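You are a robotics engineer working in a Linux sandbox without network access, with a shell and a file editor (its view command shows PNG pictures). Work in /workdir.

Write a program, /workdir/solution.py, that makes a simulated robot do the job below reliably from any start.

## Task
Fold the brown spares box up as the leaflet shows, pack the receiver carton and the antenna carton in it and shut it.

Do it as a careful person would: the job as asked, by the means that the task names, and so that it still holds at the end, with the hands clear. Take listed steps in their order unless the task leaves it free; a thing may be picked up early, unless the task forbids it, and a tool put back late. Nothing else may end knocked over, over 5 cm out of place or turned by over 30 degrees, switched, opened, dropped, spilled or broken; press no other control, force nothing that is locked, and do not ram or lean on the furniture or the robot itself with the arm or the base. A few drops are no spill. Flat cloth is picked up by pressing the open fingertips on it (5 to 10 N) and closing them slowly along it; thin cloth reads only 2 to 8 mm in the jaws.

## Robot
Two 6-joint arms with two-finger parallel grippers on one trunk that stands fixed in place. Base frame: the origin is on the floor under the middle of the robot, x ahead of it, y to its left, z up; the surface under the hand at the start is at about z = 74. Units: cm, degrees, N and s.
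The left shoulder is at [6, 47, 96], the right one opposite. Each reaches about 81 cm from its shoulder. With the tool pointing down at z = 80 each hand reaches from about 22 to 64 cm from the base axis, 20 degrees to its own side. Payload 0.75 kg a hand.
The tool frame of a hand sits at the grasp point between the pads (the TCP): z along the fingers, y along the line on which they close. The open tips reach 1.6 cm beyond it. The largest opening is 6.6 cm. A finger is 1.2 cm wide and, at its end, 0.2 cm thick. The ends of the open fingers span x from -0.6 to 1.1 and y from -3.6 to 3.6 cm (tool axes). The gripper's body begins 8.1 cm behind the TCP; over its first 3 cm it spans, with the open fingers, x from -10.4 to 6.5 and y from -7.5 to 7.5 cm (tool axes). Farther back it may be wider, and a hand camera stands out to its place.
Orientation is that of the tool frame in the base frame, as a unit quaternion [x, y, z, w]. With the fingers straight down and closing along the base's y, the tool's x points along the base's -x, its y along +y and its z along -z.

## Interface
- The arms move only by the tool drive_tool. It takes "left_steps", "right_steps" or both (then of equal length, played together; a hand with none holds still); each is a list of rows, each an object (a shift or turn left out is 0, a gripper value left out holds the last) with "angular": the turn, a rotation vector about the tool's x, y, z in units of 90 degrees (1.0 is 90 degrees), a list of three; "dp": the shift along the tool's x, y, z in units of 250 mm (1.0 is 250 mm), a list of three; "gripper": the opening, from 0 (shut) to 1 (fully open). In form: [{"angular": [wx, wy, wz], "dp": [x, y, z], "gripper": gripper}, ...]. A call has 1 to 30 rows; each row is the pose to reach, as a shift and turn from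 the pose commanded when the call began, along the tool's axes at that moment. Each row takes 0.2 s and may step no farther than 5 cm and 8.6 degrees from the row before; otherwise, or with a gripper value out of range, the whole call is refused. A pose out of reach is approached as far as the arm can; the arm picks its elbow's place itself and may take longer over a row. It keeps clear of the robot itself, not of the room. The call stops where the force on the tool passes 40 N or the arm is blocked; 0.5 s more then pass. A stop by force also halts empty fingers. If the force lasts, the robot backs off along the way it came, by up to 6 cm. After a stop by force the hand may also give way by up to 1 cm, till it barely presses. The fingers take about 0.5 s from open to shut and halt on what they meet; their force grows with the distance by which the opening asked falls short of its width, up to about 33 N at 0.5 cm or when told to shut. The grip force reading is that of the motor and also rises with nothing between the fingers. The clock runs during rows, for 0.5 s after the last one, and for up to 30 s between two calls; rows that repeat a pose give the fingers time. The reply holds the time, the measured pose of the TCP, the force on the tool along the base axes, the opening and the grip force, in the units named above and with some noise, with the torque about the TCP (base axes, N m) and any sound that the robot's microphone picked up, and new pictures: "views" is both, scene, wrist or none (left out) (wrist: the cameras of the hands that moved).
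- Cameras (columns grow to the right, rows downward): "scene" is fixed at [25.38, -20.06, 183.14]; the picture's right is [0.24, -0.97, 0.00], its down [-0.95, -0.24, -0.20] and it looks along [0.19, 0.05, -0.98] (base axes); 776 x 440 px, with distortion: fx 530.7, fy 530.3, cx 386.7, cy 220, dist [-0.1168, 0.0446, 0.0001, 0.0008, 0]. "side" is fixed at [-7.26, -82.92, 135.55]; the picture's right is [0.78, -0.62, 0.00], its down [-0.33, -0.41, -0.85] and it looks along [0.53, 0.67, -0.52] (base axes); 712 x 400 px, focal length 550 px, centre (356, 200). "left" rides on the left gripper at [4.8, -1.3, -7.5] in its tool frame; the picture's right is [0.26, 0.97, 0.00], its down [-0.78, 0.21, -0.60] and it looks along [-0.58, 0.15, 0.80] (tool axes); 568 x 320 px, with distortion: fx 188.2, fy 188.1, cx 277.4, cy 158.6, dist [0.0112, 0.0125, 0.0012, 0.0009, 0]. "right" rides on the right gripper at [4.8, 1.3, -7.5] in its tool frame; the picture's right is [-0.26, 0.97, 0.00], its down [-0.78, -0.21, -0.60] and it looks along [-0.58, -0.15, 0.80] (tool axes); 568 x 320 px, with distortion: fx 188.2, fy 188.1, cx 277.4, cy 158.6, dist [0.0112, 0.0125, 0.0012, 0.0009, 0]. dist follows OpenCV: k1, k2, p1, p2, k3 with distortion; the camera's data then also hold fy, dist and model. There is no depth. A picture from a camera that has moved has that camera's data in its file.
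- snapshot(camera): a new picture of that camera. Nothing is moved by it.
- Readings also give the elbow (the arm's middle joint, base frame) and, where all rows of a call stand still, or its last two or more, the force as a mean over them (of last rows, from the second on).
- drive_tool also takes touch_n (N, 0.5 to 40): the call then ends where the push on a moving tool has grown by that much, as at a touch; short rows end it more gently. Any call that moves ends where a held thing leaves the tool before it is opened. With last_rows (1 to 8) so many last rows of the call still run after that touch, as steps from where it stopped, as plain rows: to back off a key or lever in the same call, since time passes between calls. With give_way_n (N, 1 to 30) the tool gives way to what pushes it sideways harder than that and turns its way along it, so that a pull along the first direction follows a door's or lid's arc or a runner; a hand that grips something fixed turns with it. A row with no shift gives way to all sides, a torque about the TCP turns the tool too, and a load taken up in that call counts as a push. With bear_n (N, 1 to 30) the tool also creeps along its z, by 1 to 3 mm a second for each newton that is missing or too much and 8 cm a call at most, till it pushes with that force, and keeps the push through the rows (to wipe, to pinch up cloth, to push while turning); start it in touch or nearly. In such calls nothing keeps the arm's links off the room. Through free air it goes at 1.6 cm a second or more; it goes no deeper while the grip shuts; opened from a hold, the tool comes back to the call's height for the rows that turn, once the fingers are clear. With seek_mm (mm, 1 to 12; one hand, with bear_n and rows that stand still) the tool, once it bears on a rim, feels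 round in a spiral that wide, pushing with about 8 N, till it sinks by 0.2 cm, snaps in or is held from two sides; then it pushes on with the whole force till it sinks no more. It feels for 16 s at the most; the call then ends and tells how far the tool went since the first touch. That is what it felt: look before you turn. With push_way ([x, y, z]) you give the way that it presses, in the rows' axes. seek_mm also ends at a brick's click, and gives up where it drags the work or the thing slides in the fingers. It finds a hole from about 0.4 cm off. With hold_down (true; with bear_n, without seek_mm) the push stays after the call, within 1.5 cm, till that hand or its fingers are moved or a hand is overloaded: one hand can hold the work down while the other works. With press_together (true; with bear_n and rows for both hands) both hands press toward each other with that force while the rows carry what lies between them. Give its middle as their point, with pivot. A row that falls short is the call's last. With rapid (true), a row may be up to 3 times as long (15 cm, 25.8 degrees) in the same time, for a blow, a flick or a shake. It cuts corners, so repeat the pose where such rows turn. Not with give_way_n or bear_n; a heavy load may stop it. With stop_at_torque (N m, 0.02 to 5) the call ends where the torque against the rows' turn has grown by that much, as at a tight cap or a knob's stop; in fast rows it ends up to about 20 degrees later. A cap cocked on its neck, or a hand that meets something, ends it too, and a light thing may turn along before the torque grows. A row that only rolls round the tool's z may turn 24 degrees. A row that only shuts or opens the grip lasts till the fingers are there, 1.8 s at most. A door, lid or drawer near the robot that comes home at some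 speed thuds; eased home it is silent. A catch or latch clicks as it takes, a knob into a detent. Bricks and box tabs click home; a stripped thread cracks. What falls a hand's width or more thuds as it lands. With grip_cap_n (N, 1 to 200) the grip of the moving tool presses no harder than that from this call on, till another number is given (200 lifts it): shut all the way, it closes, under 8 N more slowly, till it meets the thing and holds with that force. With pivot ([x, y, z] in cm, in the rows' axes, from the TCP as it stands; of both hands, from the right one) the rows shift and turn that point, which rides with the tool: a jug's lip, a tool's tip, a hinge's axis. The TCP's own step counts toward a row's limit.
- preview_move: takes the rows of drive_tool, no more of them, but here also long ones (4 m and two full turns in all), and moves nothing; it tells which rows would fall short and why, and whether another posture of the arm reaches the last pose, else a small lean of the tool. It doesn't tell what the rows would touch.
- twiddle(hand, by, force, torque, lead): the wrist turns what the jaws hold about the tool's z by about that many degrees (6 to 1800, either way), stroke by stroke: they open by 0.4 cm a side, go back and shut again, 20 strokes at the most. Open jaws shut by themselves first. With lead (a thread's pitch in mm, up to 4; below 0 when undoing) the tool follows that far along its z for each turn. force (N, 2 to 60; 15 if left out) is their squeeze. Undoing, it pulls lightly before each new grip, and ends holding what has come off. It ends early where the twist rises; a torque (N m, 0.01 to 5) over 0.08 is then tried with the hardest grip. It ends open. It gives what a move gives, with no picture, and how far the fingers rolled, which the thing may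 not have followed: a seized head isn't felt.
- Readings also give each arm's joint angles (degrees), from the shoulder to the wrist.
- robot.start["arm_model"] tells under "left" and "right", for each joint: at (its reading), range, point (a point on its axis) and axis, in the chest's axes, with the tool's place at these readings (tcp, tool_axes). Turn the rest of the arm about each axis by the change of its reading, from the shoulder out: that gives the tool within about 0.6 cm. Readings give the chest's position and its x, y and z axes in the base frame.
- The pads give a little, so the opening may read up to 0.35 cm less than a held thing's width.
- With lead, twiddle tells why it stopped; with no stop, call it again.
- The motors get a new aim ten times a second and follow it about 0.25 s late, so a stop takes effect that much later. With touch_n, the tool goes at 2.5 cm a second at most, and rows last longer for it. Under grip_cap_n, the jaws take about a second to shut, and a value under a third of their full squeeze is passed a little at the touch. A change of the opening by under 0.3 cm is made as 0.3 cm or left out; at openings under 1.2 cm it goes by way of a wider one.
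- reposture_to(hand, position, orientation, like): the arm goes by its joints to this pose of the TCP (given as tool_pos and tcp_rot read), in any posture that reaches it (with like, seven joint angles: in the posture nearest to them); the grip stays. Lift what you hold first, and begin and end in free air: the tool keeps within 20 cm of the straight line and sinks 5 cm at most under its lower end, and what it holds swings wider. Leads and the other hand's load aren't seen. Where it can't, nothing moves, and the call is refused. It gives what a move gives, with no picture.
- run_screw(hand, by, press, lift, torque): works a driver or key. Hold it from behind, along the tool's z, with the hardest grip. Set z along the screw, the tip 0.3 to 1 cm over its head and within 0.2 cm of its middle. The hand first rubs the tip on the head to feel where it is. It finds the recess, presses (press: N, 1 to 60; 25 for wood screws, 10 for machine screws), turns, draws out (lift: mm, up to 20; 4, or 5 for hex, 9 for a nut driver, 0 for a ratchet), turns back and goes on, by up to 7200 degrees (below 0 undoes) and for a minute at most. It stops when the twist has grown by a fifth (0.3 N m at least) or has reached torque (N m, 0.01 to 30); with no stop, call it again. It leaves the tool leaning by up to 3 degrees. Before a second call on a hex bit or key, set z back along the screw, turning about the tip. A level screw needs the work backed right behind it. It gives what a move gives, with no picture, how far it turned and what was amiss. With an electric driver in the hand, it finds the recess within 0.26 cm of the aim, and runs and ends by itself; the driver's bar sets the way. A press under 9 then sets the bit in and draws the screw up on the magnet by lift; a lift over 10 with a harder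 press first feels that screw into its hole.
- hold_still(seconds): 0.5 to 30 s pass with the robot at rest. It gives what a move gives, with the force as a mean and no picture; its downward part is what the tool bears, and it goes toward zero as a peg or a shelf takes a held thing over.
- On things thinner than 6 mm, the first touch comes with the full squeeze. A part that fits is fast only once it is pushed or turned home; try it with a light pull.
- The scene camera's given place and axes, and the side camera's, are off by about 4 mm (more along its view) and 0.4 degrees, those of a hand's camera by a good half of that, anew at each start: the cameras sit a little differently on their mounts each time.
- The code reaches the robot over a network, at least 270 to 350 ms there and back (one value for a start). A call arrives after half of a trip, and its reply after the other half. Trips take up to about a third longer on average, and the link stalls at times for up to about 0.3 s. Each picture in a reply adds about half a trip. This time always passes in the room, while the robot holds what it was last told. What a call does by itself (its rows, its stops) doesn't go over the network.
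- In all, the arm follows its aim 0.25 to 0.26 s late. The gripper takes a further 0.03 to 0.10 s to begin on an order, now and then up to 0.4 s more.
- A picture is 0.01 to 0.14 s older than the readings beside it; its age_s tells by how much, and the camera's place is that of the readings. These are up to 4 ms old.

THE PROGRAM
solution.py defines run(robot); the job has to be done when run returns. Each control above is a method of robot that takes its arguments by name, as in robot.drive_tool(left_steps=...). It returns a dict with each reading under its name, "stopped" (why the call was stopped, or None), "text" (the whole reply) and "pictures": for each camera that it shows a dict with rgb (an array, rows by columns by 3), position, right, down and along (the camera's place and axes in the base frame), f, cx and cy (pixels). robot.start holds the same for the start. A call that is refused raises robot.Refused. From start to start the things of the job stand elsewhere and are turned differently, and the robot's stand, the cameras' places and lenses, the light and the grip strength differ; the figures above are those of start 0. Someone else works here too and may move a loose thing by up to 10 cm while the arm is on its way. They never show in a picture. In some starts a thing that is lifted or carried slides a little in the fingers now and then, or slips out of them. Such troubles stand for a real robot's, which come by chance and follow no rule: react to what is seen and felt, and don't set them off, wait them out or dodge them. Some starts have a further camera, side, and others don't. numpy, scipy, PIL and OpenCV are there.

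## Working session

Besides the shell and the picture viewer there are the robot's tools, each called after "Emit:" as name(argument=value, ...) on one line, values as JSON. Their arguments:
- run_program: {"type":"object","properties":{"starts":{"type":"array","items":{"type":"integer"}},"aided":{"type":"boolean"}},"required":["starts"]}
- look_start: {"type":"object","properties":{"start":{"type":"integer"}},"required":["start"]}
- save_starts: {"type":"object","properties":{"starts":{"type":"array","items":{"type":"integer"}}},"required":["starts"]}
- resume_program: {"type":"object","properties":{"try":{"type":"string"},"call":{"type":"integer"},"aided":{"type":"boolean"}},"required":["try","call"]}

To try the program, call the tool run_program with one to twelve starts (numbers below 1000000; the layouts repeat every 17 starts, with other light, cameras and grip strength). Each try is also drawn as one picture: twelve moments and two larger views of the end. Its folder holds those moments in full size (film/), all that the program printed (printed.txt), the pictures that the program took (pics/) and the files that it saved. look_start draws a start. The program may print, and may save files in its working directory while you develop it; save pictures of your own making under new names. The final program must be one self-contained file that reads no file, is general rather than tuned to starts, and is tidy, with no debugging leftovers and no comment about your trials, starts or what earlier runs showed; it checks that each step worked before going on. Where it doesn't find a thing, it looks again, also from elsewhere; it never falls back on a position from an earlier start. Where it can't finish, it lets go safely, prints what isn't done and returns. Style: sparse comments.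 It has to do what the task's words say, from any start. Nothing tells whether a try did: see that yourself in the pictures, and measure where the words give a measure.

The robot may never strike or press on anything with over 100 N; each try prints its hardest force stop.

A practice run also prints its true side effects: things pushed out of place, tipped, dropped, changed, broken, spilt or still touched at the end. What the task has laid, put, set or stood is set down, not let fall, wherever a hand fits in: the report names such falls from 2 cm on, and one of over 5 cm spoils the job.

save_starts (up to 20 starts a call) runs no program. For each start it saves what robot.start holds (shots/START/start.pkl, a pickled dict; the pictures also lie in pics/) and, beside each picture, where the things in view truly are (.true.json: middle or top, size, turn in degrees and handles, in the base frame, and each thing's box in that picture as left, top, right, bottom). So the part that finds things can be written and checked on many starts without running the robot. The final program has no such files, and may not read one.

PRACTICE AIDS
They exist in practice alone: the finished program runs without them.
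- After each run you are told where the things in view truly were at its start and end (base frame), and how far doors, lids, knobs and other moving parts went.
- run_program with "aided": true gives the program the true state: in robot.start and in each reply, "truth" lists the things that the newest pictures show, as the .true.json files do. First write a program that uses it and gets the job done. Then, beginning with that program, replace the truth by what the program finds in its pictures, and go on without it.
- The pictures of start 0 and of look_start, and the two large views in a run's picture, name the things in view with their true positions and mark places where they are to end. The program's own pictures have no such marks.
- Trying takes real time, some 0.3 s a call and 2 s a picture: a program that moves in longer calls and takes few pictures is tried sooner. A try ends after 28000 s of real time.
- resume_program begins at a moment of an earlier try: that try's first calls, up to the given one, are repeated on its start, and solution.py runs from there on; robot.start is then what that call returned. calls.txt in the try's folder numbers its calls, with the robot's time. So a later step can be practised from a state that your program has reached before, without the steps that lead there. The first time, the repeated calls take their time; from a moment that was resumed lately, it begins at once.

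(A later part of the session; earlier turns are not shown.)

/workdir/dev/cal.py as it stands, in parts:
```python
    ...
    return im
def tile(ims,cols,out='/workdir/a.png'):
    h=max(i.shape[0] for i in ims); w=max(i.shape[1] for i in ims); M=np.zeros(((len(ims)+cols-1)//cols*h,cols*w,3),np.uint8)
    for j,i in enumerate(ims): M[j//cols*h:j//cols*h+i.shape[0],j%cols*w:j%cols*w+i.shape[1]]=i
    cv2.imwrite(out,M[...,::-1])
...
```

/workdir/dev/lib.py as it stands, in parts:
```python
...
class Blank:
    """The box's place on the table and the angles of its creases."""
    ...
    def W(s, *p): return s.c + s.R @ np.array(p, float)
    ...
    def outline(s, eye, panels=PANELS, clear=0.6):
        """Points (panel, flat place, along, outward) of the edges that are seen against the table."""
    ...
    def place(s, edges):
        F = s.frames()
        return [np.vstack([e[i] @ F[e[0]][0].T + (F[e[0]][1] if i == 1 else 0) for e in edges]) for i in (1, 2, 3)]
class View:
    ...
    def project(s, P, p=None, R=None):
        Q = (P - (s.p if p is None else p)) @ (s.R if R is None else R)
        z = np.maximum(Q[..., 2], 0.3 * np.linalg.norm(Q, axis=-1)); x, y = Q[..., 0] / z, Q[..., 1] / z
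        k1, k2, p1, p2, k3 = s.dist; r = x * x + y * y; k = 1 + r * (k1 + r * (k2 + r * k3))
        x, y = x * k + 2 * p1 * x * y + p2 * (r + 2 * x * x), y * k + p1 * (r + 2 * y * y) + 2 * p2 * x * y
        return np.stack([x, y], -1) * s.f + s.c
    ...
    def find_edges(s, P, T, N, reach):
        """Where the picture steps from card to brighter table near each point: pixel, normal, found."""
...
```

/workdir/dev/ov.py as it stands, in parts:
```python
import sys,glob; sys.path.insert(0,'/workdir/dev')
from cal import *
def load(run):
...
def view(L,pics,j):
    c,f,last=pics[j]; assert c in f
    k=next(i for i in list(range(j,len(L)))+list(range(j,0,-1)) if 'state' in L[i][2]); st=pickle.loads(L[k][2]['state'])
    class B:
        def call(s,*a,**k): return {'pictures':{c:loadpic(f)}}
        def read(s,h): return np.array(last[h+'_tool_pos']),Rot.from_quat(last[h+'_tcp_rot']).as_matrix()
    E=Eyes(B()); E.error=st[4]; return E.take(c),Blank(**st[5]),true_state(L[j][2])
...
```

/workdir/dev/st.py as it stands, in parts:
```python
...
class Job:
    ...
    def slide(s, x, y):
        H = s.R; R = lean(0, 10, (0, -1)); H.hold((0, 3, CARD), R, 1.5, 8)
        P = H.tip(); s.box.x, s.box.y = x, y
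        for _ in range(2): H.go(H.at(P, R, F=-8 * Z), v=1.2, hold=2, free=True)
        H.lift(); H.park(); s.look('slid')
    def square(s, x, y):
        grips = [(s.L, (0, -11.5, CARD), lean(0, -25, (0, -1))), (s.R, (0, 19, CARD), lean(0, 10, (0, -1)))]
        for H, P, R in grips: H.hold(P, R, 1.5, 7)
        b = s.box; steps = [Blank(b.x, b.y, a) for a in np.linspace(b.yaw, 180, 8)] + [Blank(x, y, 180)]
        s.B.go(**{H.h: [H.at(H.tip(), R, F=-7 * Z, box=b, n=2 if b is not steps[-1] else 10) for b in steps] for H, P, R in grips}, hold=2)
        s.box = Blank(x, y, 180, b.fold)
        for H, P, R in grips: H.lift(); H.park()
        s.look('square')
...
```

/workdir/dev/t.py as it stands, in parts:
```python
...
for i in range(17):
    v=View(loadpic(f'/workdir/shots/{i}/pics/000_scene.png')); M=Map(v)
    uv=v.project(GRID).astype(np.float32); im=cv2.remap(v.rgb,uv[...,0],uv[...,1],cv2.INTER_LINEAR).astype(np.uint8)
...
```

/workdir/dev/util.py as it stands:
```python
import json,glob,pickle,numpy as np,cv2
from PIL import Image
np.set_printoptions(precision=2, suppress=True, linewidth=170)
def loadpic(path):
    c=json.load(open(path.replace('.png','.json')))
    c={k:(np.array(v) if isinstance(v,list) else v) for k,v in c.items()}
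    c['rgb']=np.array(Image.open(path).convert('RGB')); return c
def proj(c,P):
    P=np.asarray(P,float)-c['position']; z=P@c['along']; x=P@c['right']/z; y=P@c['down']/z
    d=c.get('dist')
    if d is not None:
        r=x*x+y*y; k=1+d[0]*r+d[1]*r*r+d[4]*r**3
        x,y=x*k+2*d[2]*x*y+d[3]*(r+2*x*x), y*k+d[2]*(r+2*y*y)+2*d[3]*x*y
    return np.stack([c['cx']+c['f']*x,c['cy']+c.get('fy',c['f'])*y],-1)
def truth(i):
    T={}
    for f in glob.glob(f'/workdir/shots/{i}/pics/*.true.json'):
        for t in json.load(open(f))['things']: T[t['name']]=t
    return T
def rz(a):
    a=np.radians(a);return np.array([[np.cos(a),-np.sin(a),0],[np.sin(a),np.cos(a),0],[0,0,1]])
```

```bash
cd /workdir; cat > dev/maps.py <<'E'
import sys; sys.path.insert(0,'/workdir/dev')
from lib import *
from util import loadpic, truth
G=np.stack(np.meshgrid(np.arange(85,5,-.25),np.arange(85,-65,-.25),74.,indexing='ij'),-1)[:,:,0]
ims=[]
for i in map(int,sys.argv[1:]):
    v=View(loadpic(f'/workdir/shots/{i}/pics/000_scene.png')); uv=v.project(G).astype(np.float32)
    im=cv2.remap(v.rgb,uv[...,0],uv[...,1],cv2.INTER_LINEAR).astype(np.uint8).copy()
    for x in range(10,85,10):
        for y in range(-60,85,10): cv2.circle(im,(int((85-y)*4),int((85-x)*4)),3 if y==0 else 1,(255,0,255),-1)
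    cv2.putText(im,str(i),(5,310),0,.7,(255,255,255),2); ims.append(im)
ims+=[ims[0]*0]*(-len(ims)%3)
cv2.imwrite('/workdir/a.png',np.vstack([np.hstack(ims[j:j+3]) for j in range(0,len(ims),3)])[...,::-1])
E
python3 dev/maps.py 0 1 4 5 6 9 12 13 15 16 2 7; cd dev; python3 - <<'E'
from util import *
for i in range(17):
    T=truth(i); b=T['brown spares box']
    print(i,b['centre'][:2],b['yaw']%360,*[(T[n]['centre'][:2],T[n]['yaw']) if n in T else None for n in('receiver carton','antenna carton')],[(n,t['centre'][:2]) for n,t in T.items() if 'box' not in n and 'carton' not in n and 'centre' in t])
E
```

```text
0 [45.5, -20.2] 205.0 ([38.3, 13.6], 153.0) ([53.7, 14.5], 139.0) []
1 [31.5, -18.0] 202.0 ([28.6, 20.9], -101.0) ([39.1, 15.0], 54.0) []
2 [47.4, -14.1] 196.0 ([35.0, 14.5], 133.0) ([45.8, 18.1], -105.0) [('grey cell spacer', [54.0, 38.5])]
3 [37.5, -23.3] 169.0 ([28.2, 14.7], -81.0) ([43.1, 16.7], -75.0) [('grey cell spacer', [49.0, 33.5])]
4 [47.3, -31.6] 166.0 ([34.9, 8.1], -129.0) ([45.0, 4.9], 84.0) [('grey cell spacer', [54.0, 28.5])]
5 [49.6, -15.7] 179.0 ([38.9, 11.6], 9.0) ([53.1, 12.2], -152.0) []
6 [40.8, -3.2] 145.0 ([31.0, 24.7], 65.0) ([43.6, 30.9], -27.0) [('grey cell spacer', [49.0, 48.5]), ('blue pack lid', [57.7, 48.5]), ('orange fuse', [64.7, 49.5])]
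7 [46.0, -11.4] 185.0 ([38.5, 20.7], -95.0) ([50.5, 18.5], 127.0) [('grey cell spacer', [54.0, 38.5]), ('blue pack lid', [62.7, 38.5]), ('orange fuse', [69.7, 39.5])]
8 [35.1, -14.1] 196.0 ([30.6, 17.0], -62.0) ([41.8, 20.4], -101.0) [('grey cell spacer', [49.0, 38.5])]
9 [33.4, -16.7] 155.0 ([33.4, 16.0], -8.0) ([39.6, 7.6], 2.0) []
10 [40.5, 1.8] 164.0 ([33.3, 29.1], -5.0) ([49.5, 30.0], -103.0) []
11 [39.7, -22.0] 168.0 ([33.0, 17.8], 72.0) ([43.0, 18.7], -116.0) [('grey cell spacer', [49.0, 38.5]), ('blue pack lid', [57.7, 38.5])]
12 [33.3, -8.1] 145.0 ([25.2, 24.2], -62.0) ([36.9, 29.8], 119.0) [('grey cell spacer', [44.0, 48.5]), ('blue pack lid', [52.7, 48.5]), ('orange fuse', [59.7, 49.5])]
13 [42.0, -10.6] 151.0 ([38.2, 15.1], 54.0) ([61.6, 17.6], -127.0) [('lithium cell', [58.5, 68.7])]
14 [34.6, -10.9] 158.0 ([28.8, 16.6], 61.0) ([42.6, 17.2], 126.0) []
15 [38.7, -27.5] 165.0 ([31.3, 11.1], 61.0) ([44.9, 13.2], 51.0) []
16 [35.4, -11.6] 152.0 ([29.6, 16.3], -32.0) ([41.7, 23.9], -109.0) []
```

View /workdir/a.png

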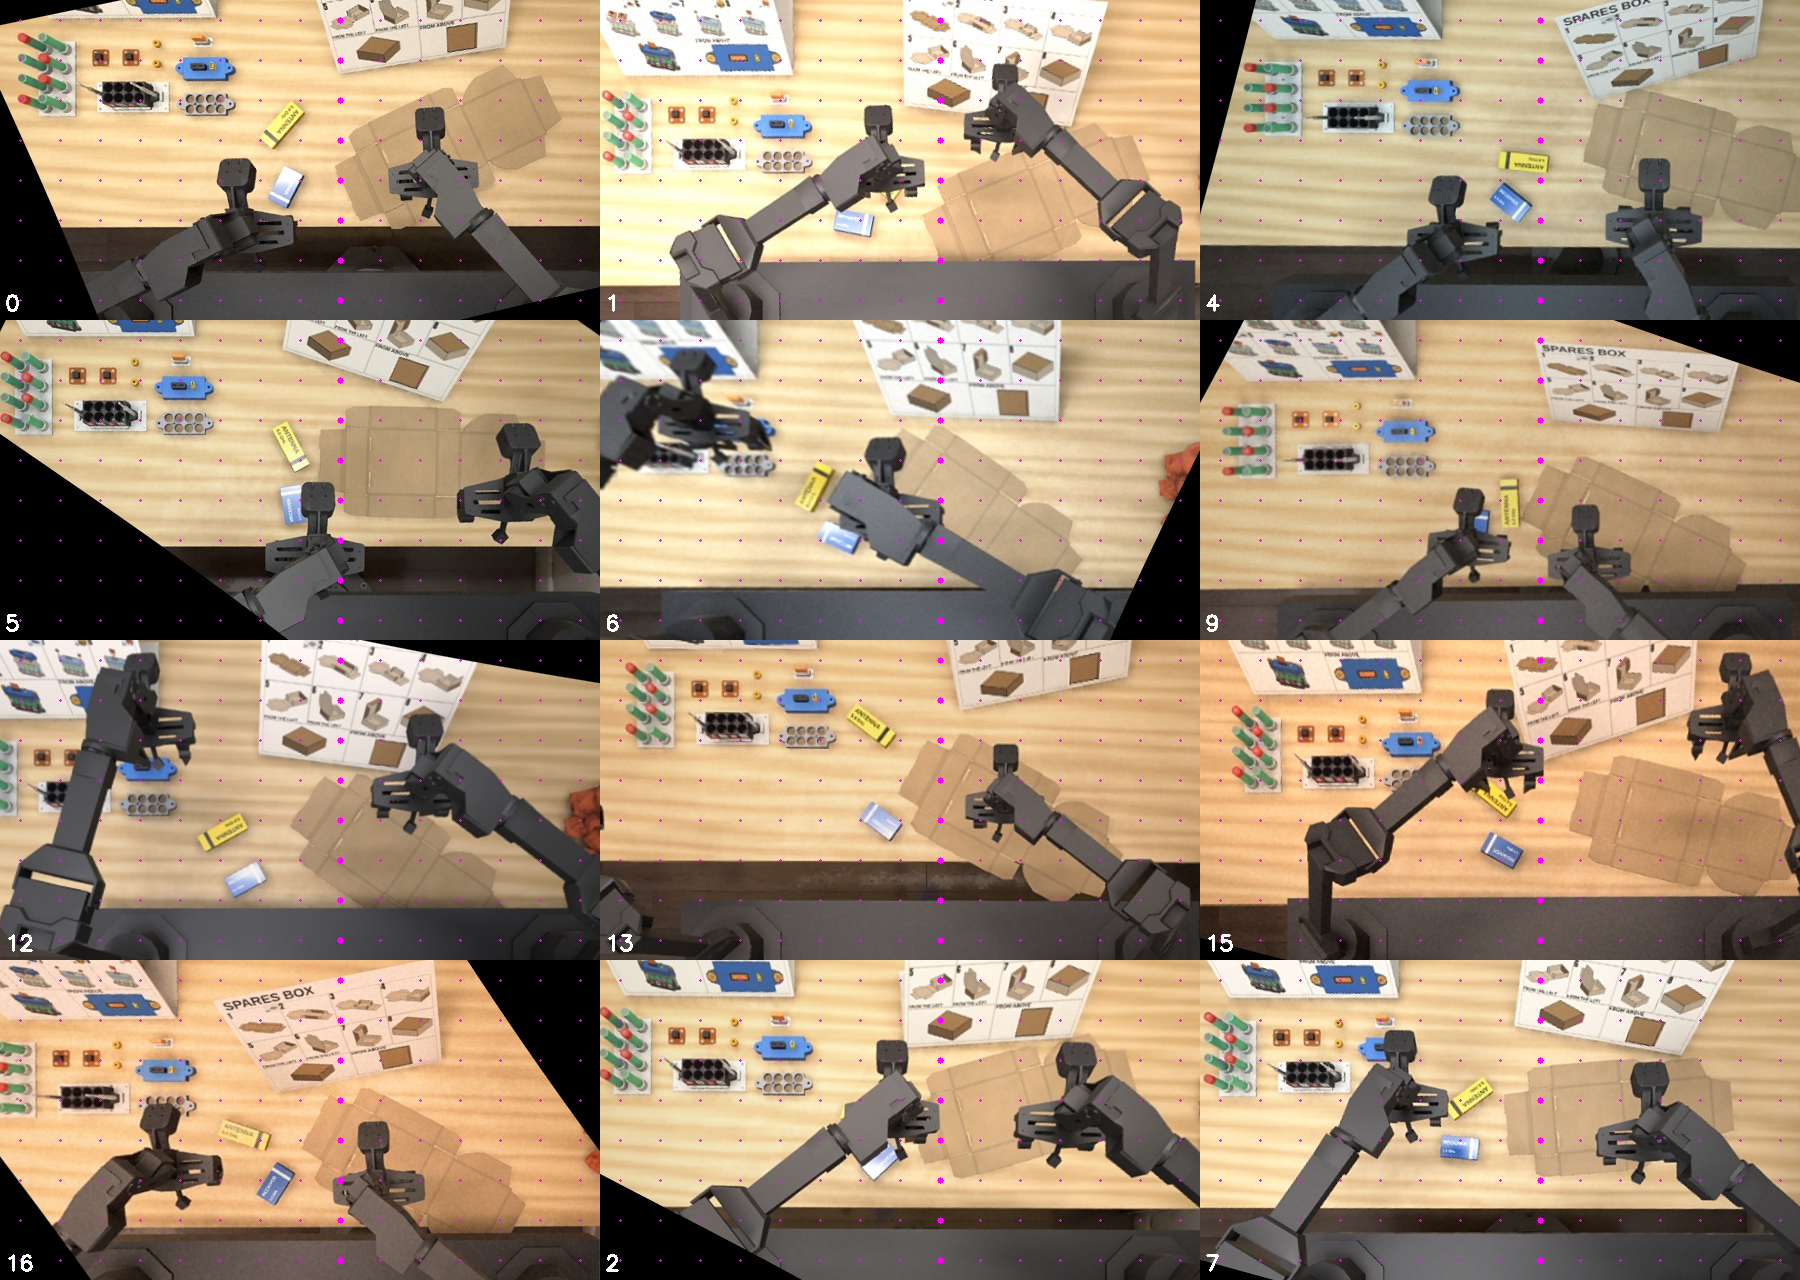

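```bash
cd /workdir
cat > dev/fo.py <<'E'
import sys; sys.path.insert(0,'/workdir/dev')
from ov import *
def show(v,box,reach=3,s=4):
    edges=box.outline(v.p); P,T,N=box.place(edges); uv,n,ok=v.find_edges(P,T,N,reach); q=v.project(P)
    c=np.int32(v.project(box.W(0,6,0))); x0,y0=max(c[0]-120,0),max(c[1]-110,0)
    im=cv2.resize(v.rgb[y0:y0+220,x0:x0+240].astype(np.uint8),None,fx=s,fy=s,interpolation=cv2.INTER_CUBIC)
    for a,b,o in zip(q,uv,ok):
        cv2.circle(im,tuple(np.int32((a-[x0,y0]+.5)*s-.5)),2,(255,0,255),-1)
        if o: cv2.circle(im,tuple(np.int32((b-[x0,y0]+.5)*s-.5)),1,(0,255,0),-1)
    return im
if __name__=='__main__':
    L,pics=load(sys.argv[1]); v,box,(b,f,_)=view(L,pics,int(sys.argv[2])); print(vars(box))
    t=Blank(*b['centre'][:2],b['yaw'],box.fold)
    cv2.imwrite('/workdir/a.png',np.hstack([show(v,box),show(v,t)])[...,::-1])
E
python3 dev/fo.py 041 513
```

```text
{'x': np.float64(40.31964836581756), 'y': np.float64(4.720395178552218), 'yaw': np.float64(175.12787965924576), 'fold': {('side', 1): 89, ('side', -1): 89, 'inner': 99, ('ear', 1, 1): 84, ('ear', -1, 1): 84, ('ear', 1, -1): 90, ('ear', -1, -1): 90, 'front': 90, 'top': 81, 'flap': 58.400000000000006, ('wing', 1): 92.32000000000001, ('wing', -1): 92.32000000000001}}
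```

View /workdir/a.png

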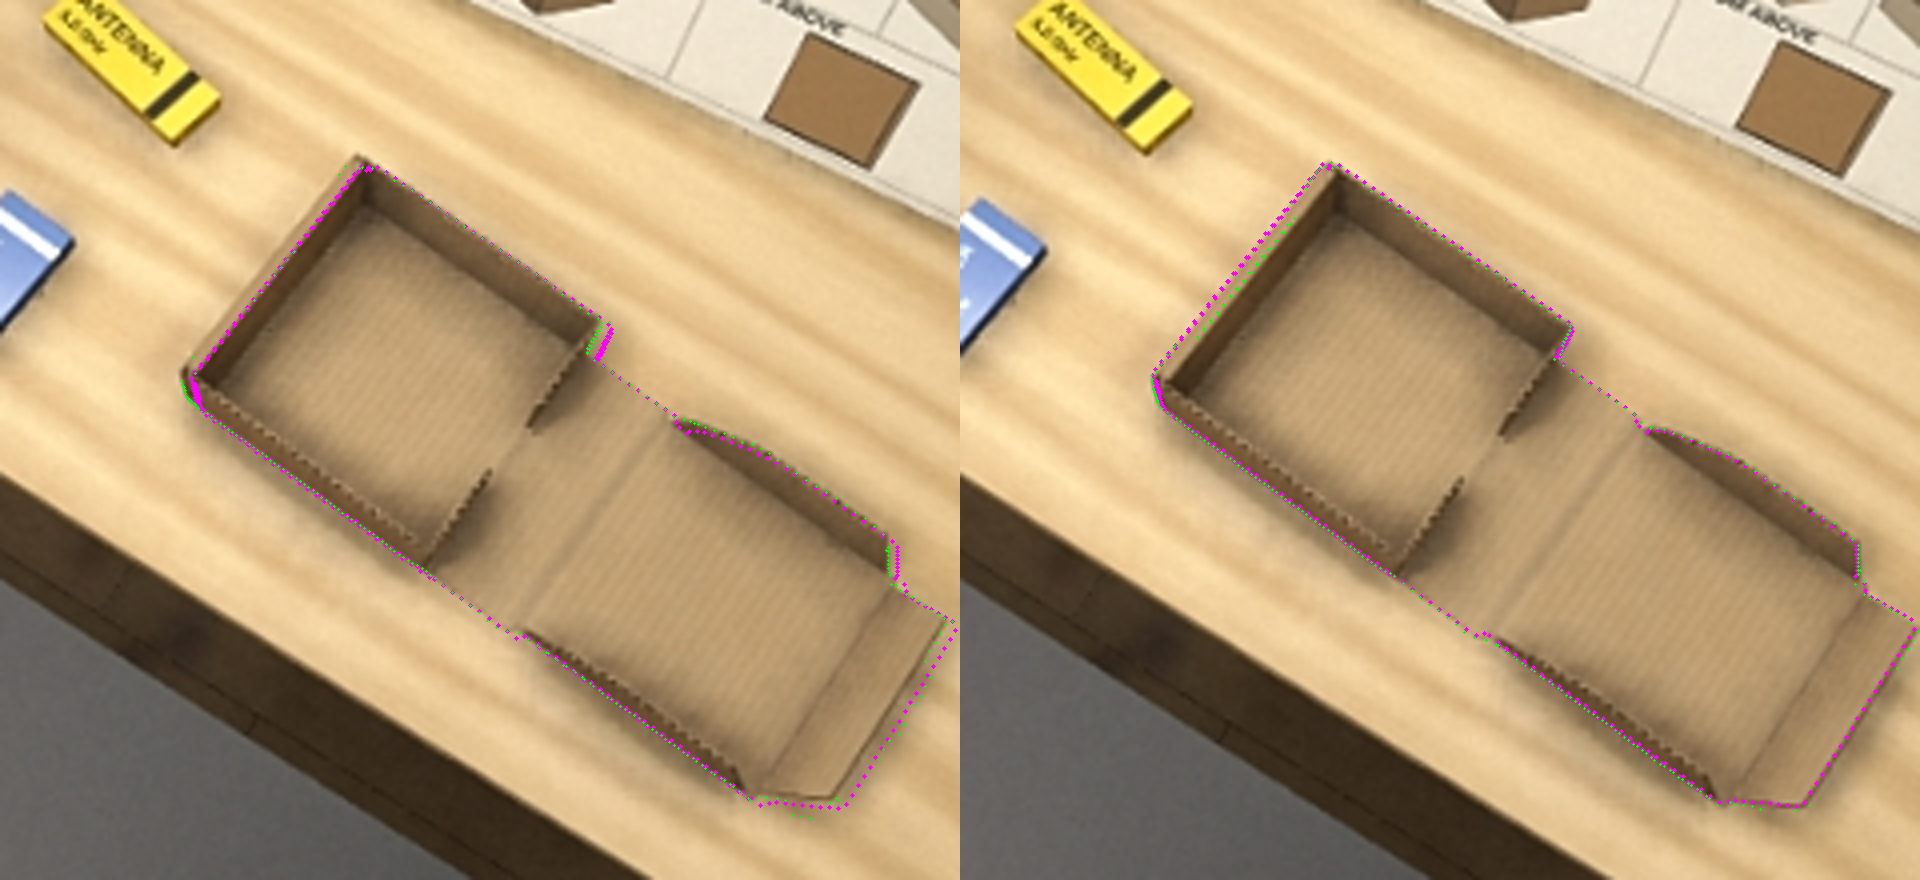

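```bash
cd /workdir; cat mk.sh rs.sh; wc -l dev/*.py; cat dev/base.py dev/kin.py dev/bot.py
```

```text
#!/bin/sh
cd /workdir/dev; cat base.py kin.py bot.py vis.py eyes.py hand.py aid.py > lib.py; cat lib.py "$@" > ../solution.py
#!/bin/sh
# rs.sh RUN CALL files...
cd /workdir; python3 - "$1" "$2" <<'PY'
import sys,glob,pickle
L=pickle.load(open(sorted(glob.glob('/workdir/runs/%s*/log.pkl'%sys.argv[1]))[0],'rb')); i=int(sys.argv[2])
open('/workdir/dev/state.py','w').write(f"STATE = {i}, {L[i][2]['state']!r}, {({k:v for k,v in L[i][2].items() if k.startswith(('left_','right_'))})!r}\n")
PY
shift; shift; ./mk.sh state.py "$@"; python3 -c "import solution"
   16 dev/aid.py
   17 dev/base.py
   70 dev/bot.py
   79 dev/bot_old.py
   38 dev/cal.py
   28 dev/cal2.py
   25 dev/e1.py
   31 dev/e2.py
   21 dev/e3.py
   54 dev/e4.py
   31 dev/e5.py
   14 dev/e6.py
   17 dev/e7.py
    8 dev/e8.py
   17 dev/e9.py
  102 dev/eyes.py
    9 dev/fl.py
   14 dev/fo.py
   38 dev/hand.py
   29 dev/kin.py
  408 dev/lib.py
   13 dev/maps.py
   17 dev/mont.py
   32 dev/ov.py
   10 dev/rect.py
  188 dev/st.py
    1 dev/state.py
   13 dev/t.py
    6 dev/txt.py
   21 dev/util.py
  136 dev/vis.py
 1503 total
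import numpy as np, pickle, glob, re
from scipy.spatial.transform import Rotation as Rot, Slerp
np.set_printoptions(precision=2, suppress=True, linewidth=170)
SH = {'left': np.array([6., 47, 96]), 'right': np.array([6., -47, 96])}
def unit(v):
    v = np.asarray(v, float); return v / np.linalg.norm(v)
def rz(a): return Rot.from_euler('z', a, degrees=True).as_matrix()
def rot(ax, a): return Rot.from_rotvec(unit(ax) * np.radians(a)).as_matrix()
def frame(z, y):
    z = unit(z); y = unit(np.asarray(y, float) - np.dot(y, z) * z)
    return np.column_stack([np.cross(y, z), y, z])
DOWN = frame([0, 0, -1], [0, 1, 0])
def rvec(R): return np.degrees(Rot.from_matrix(R).as_rotvec())
X, Y, Z = np.eye(3)
def sd(a): return np.sin(np.radians(a))
def cd(a): return np.cos(np.radians(a))
def td(a): return np.tan(np.radians(a))
LIM = np.array([[-175, 175], [-104, 70], [2, 178], [-175, 175], [-105, 126], [-175, 175.]])
L1, L2, L3, BEND = 30.594, 30.0, 20.0, 11.31
def rx(a): return rot([1, 0, 0], a)
def ry(a): return rot([0, 1, 0], a)
SGN = {'left': -1, 'right': 1}
FLANGE = np.array([[0, 0, 1.], [0, 1, 0], [-1, 0, 0]])
def fk(h, q, links=False):
    s = SGN[h]; W = rz(s * q[0])
    elbow = SH[h] + W @ ry(q[1] + BEND) @ [0, 0, L1]
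    F = W @ ry(q[1] + q[2] - 90); wrist = elbow + F[:, 0] * L2
    R = F @ rx(s * q[3]) @ ry(q[4]) @ rx(s * q[5]) @ FLANGE
    return (elbow, wrist) if links else (wrist + R[:, 2] * L3, R)
def ik(h, p, R):
    s = SGN[h]; d = p - R[:, 2] * L3 - SH[h]; n = np.linalg.norm(d)
    az = np.degrees(np.arctan2(d[1], d[0])); n = min(n, L1 + L2 - 1e-6)
    a = np.degrees(np.arccos((L1 ** 2 + n * n - L2 ** 2) / (2 * L1 * n)))
    b = np.degrees(np.arccos((n * n - L1 ** 2 - L2 ** 2) / (2 * L1 * L2)))
    q1 = np.degrees(np.arctan2(np.hypot(d[0], d[1]), d[2])) - a - BEND; q2 = b + BEND
    M = (rz(az) @ ry(q1 + q2 - 90)).T @ R @ FLANGE.T
    q4 = np.degrees(np.arccos(np.clip(M[0, 0], -1, 1)))
    q3 = np.degrees(np.arctan2(M[1, 0], -M[2, 0])); q5 = np.degrees(np.arctan2(M[0, 1], M[0, 2]))
    return np.array([s * az, q1, q2, s * q3, q4, s * q5])
def jac(h, q):
    p, R = fk(h, q); J = np.zeros((6, 6))
    for j in range(6):
        d = np.zeros(6); d[j] = 0.01
        p2, R2 = fk(h, q + d)
        J[:3, j] = (p2 - p) / 100 / np.radians(0.01); J[3:, j] = rvec(R2 @ R.T) / 0.01
    return J
PLAY = np.array([.2, .52, .46, .25, .12, .2])
STIFF = np.array([73, 250, 220, 75, 95, 16.])
class Stopped(Exception): pass
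class Bot:
    """Moves the arms in true coordinates: joint errors, play and give are allowed for."""
    def __init__(s, robot):
        s.robot = robot; s.last = dict(robot.start); s.log = []
        s.dq = {h: np.zeros(6) for h in SH}
        s.side = {h: np.zeros(6) for h in SH}
        s.cmd, s.aim = {}, {}
        for h in SH: s.settle(h)
        s.keep('start', {}, robot.start)
    def keep(s, name, args, r):
        d = {k: v for k, v in r.items() if k != 'pictures'}
        d['cams'] = {c: {k: v for k, v in p.items() if k != 'rgb'} for c, p in (r.get('pictures') or {}).items()}
        s.log.append((name, args, d, dict(s.cmd), dict(s.aim), dict(s.dq)))
    def save(s): pickle.dump(s.log, open('log.pkl', 'wb'))
    def read(s, h):
        return np.array(s.last[h + '_tool_pos'], float), Rot.from_quat(s.last[h + '_tcp_rot']).as_matrix()
    def pose(s, h): return fk(h, ik(h, *s.read(h)) + s.dq[h])
    def settle(s, h): s.cmd[h] = s.read(h); s.aim[h] = s.pose(h) + (np.zeros(3),)
    def correct(s, h, dq):
        s.aim[h] = fk(h, ik(h, *s.aim[h][:2]) + dq - s.dq[h]) + s.aim[h][2:]; s.dq[h] = dq
    def call(s, name, **kw):
        r = getattr(s.robot, name)(**kw); s.last.update(r)
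        s.keep(name, kw, r)
        return r
    def dense(s, h, way, v, w, df):
        p0, R0, F0 = s.aim[h]; out = []
        for p, R, *more in way:
            o = more[0] if more else {}
            p = np.asarray(p, float); rv = rvec(R0.T @ R); F = np.asarray(o.get('F', (0, 0, 0)), float)
            n = o.get('n') or max(1, int(np.ceil(max(np.linalg.norm(p - p0) / o.get('v', v), np.linalg.norm(rv) / w, np.linalg.norm(F - F0) / df))))
            for i in range(1, n + 1):
                out.append((p0 + (p - p0) * i / n, R0 @ Rot.from_rotvec(np.radians(rv) * i / n).as_matrix(), F0 + (F - F0) * i / n, o.get('g')))
            p0, R0, F0 = p, R, F
        return out
    def order(s, h, p, R, F):
        p0, R0, F0 = s.aim[h]; q0 = ik(h, p0, R0); q = ik(h, p, R); J = jac(h, q)[:3]
        dq = q - q0; dt = J.T @ (F - F0)
        s.side[h] = np.clip(s.side[h] + dq / 0.15 + np.degrees(dt / STIFF) / 0.3 * (np.abs(dq) < 0.1), -1, 1)
        s.aim[h] = (p, R, F)
        return fk(h, q - s.dq[h] + PLAY * s.side[h] + np.degrees(J.T @ F / STIFF))
    def go(s, v=3.0, w=6.0, df=4.0, hold=0, left=None, right=None, free=False, carry=False, **kw):
        P = {h: s.dense(h, way, v, w, df) for h, way in (('left', left), ('right', right)) if way}
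        n = max(len(x) for x in P.values()) + hold
        for h in P: P[h] += [P[h][-1]] * (n - len(P[h]))
        k = 0
        while k < n:
            args = dict(kw)
            for h in P:
                p0, R0 = s.cmd[h]; rows = []
                for p, R, F, g in P[h][k:k + 24]:
                    p, R = s.order(h, p, R, F)
                    row = {'dp': (R0.T @ (p - p0) / 25).tolist(), 'angular': (rvec(R0.T @ R) / 90).tolist()}
                    if g is not None: row['gripper'] = float(g)
                    rows.append(row)
                args[h + '_steps'] = rows; s.cmd[h] = (p, R)
            r = s.call('drive_tool', **args)
            odd = [l for l in r['text'].split('\n') if re.search('reach|sound|heard|click|thud', l)]
            if odd: print(f'  [{len(s.log) - 1}] NOTE', odd)
            if r['stopped']:
                for h in P: s.settle(h)
                if carry or 'left the tool' not in r['stopped']: raise Stopped(r['stopped'])
                k += int(re.search(r'row (\d+)', r['stopped'] + ' row 24')[1]); print('  left the tool')
            else: k += 24
        for h in P:
            if free is True or free == h:
                s.cmd[h] = fk(h, ik(h, *s.cmd[h]) + 0.8 * (ik(h, *s.pose(h)) - ik(h, *s.aim[h][:2])))
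        return r
```

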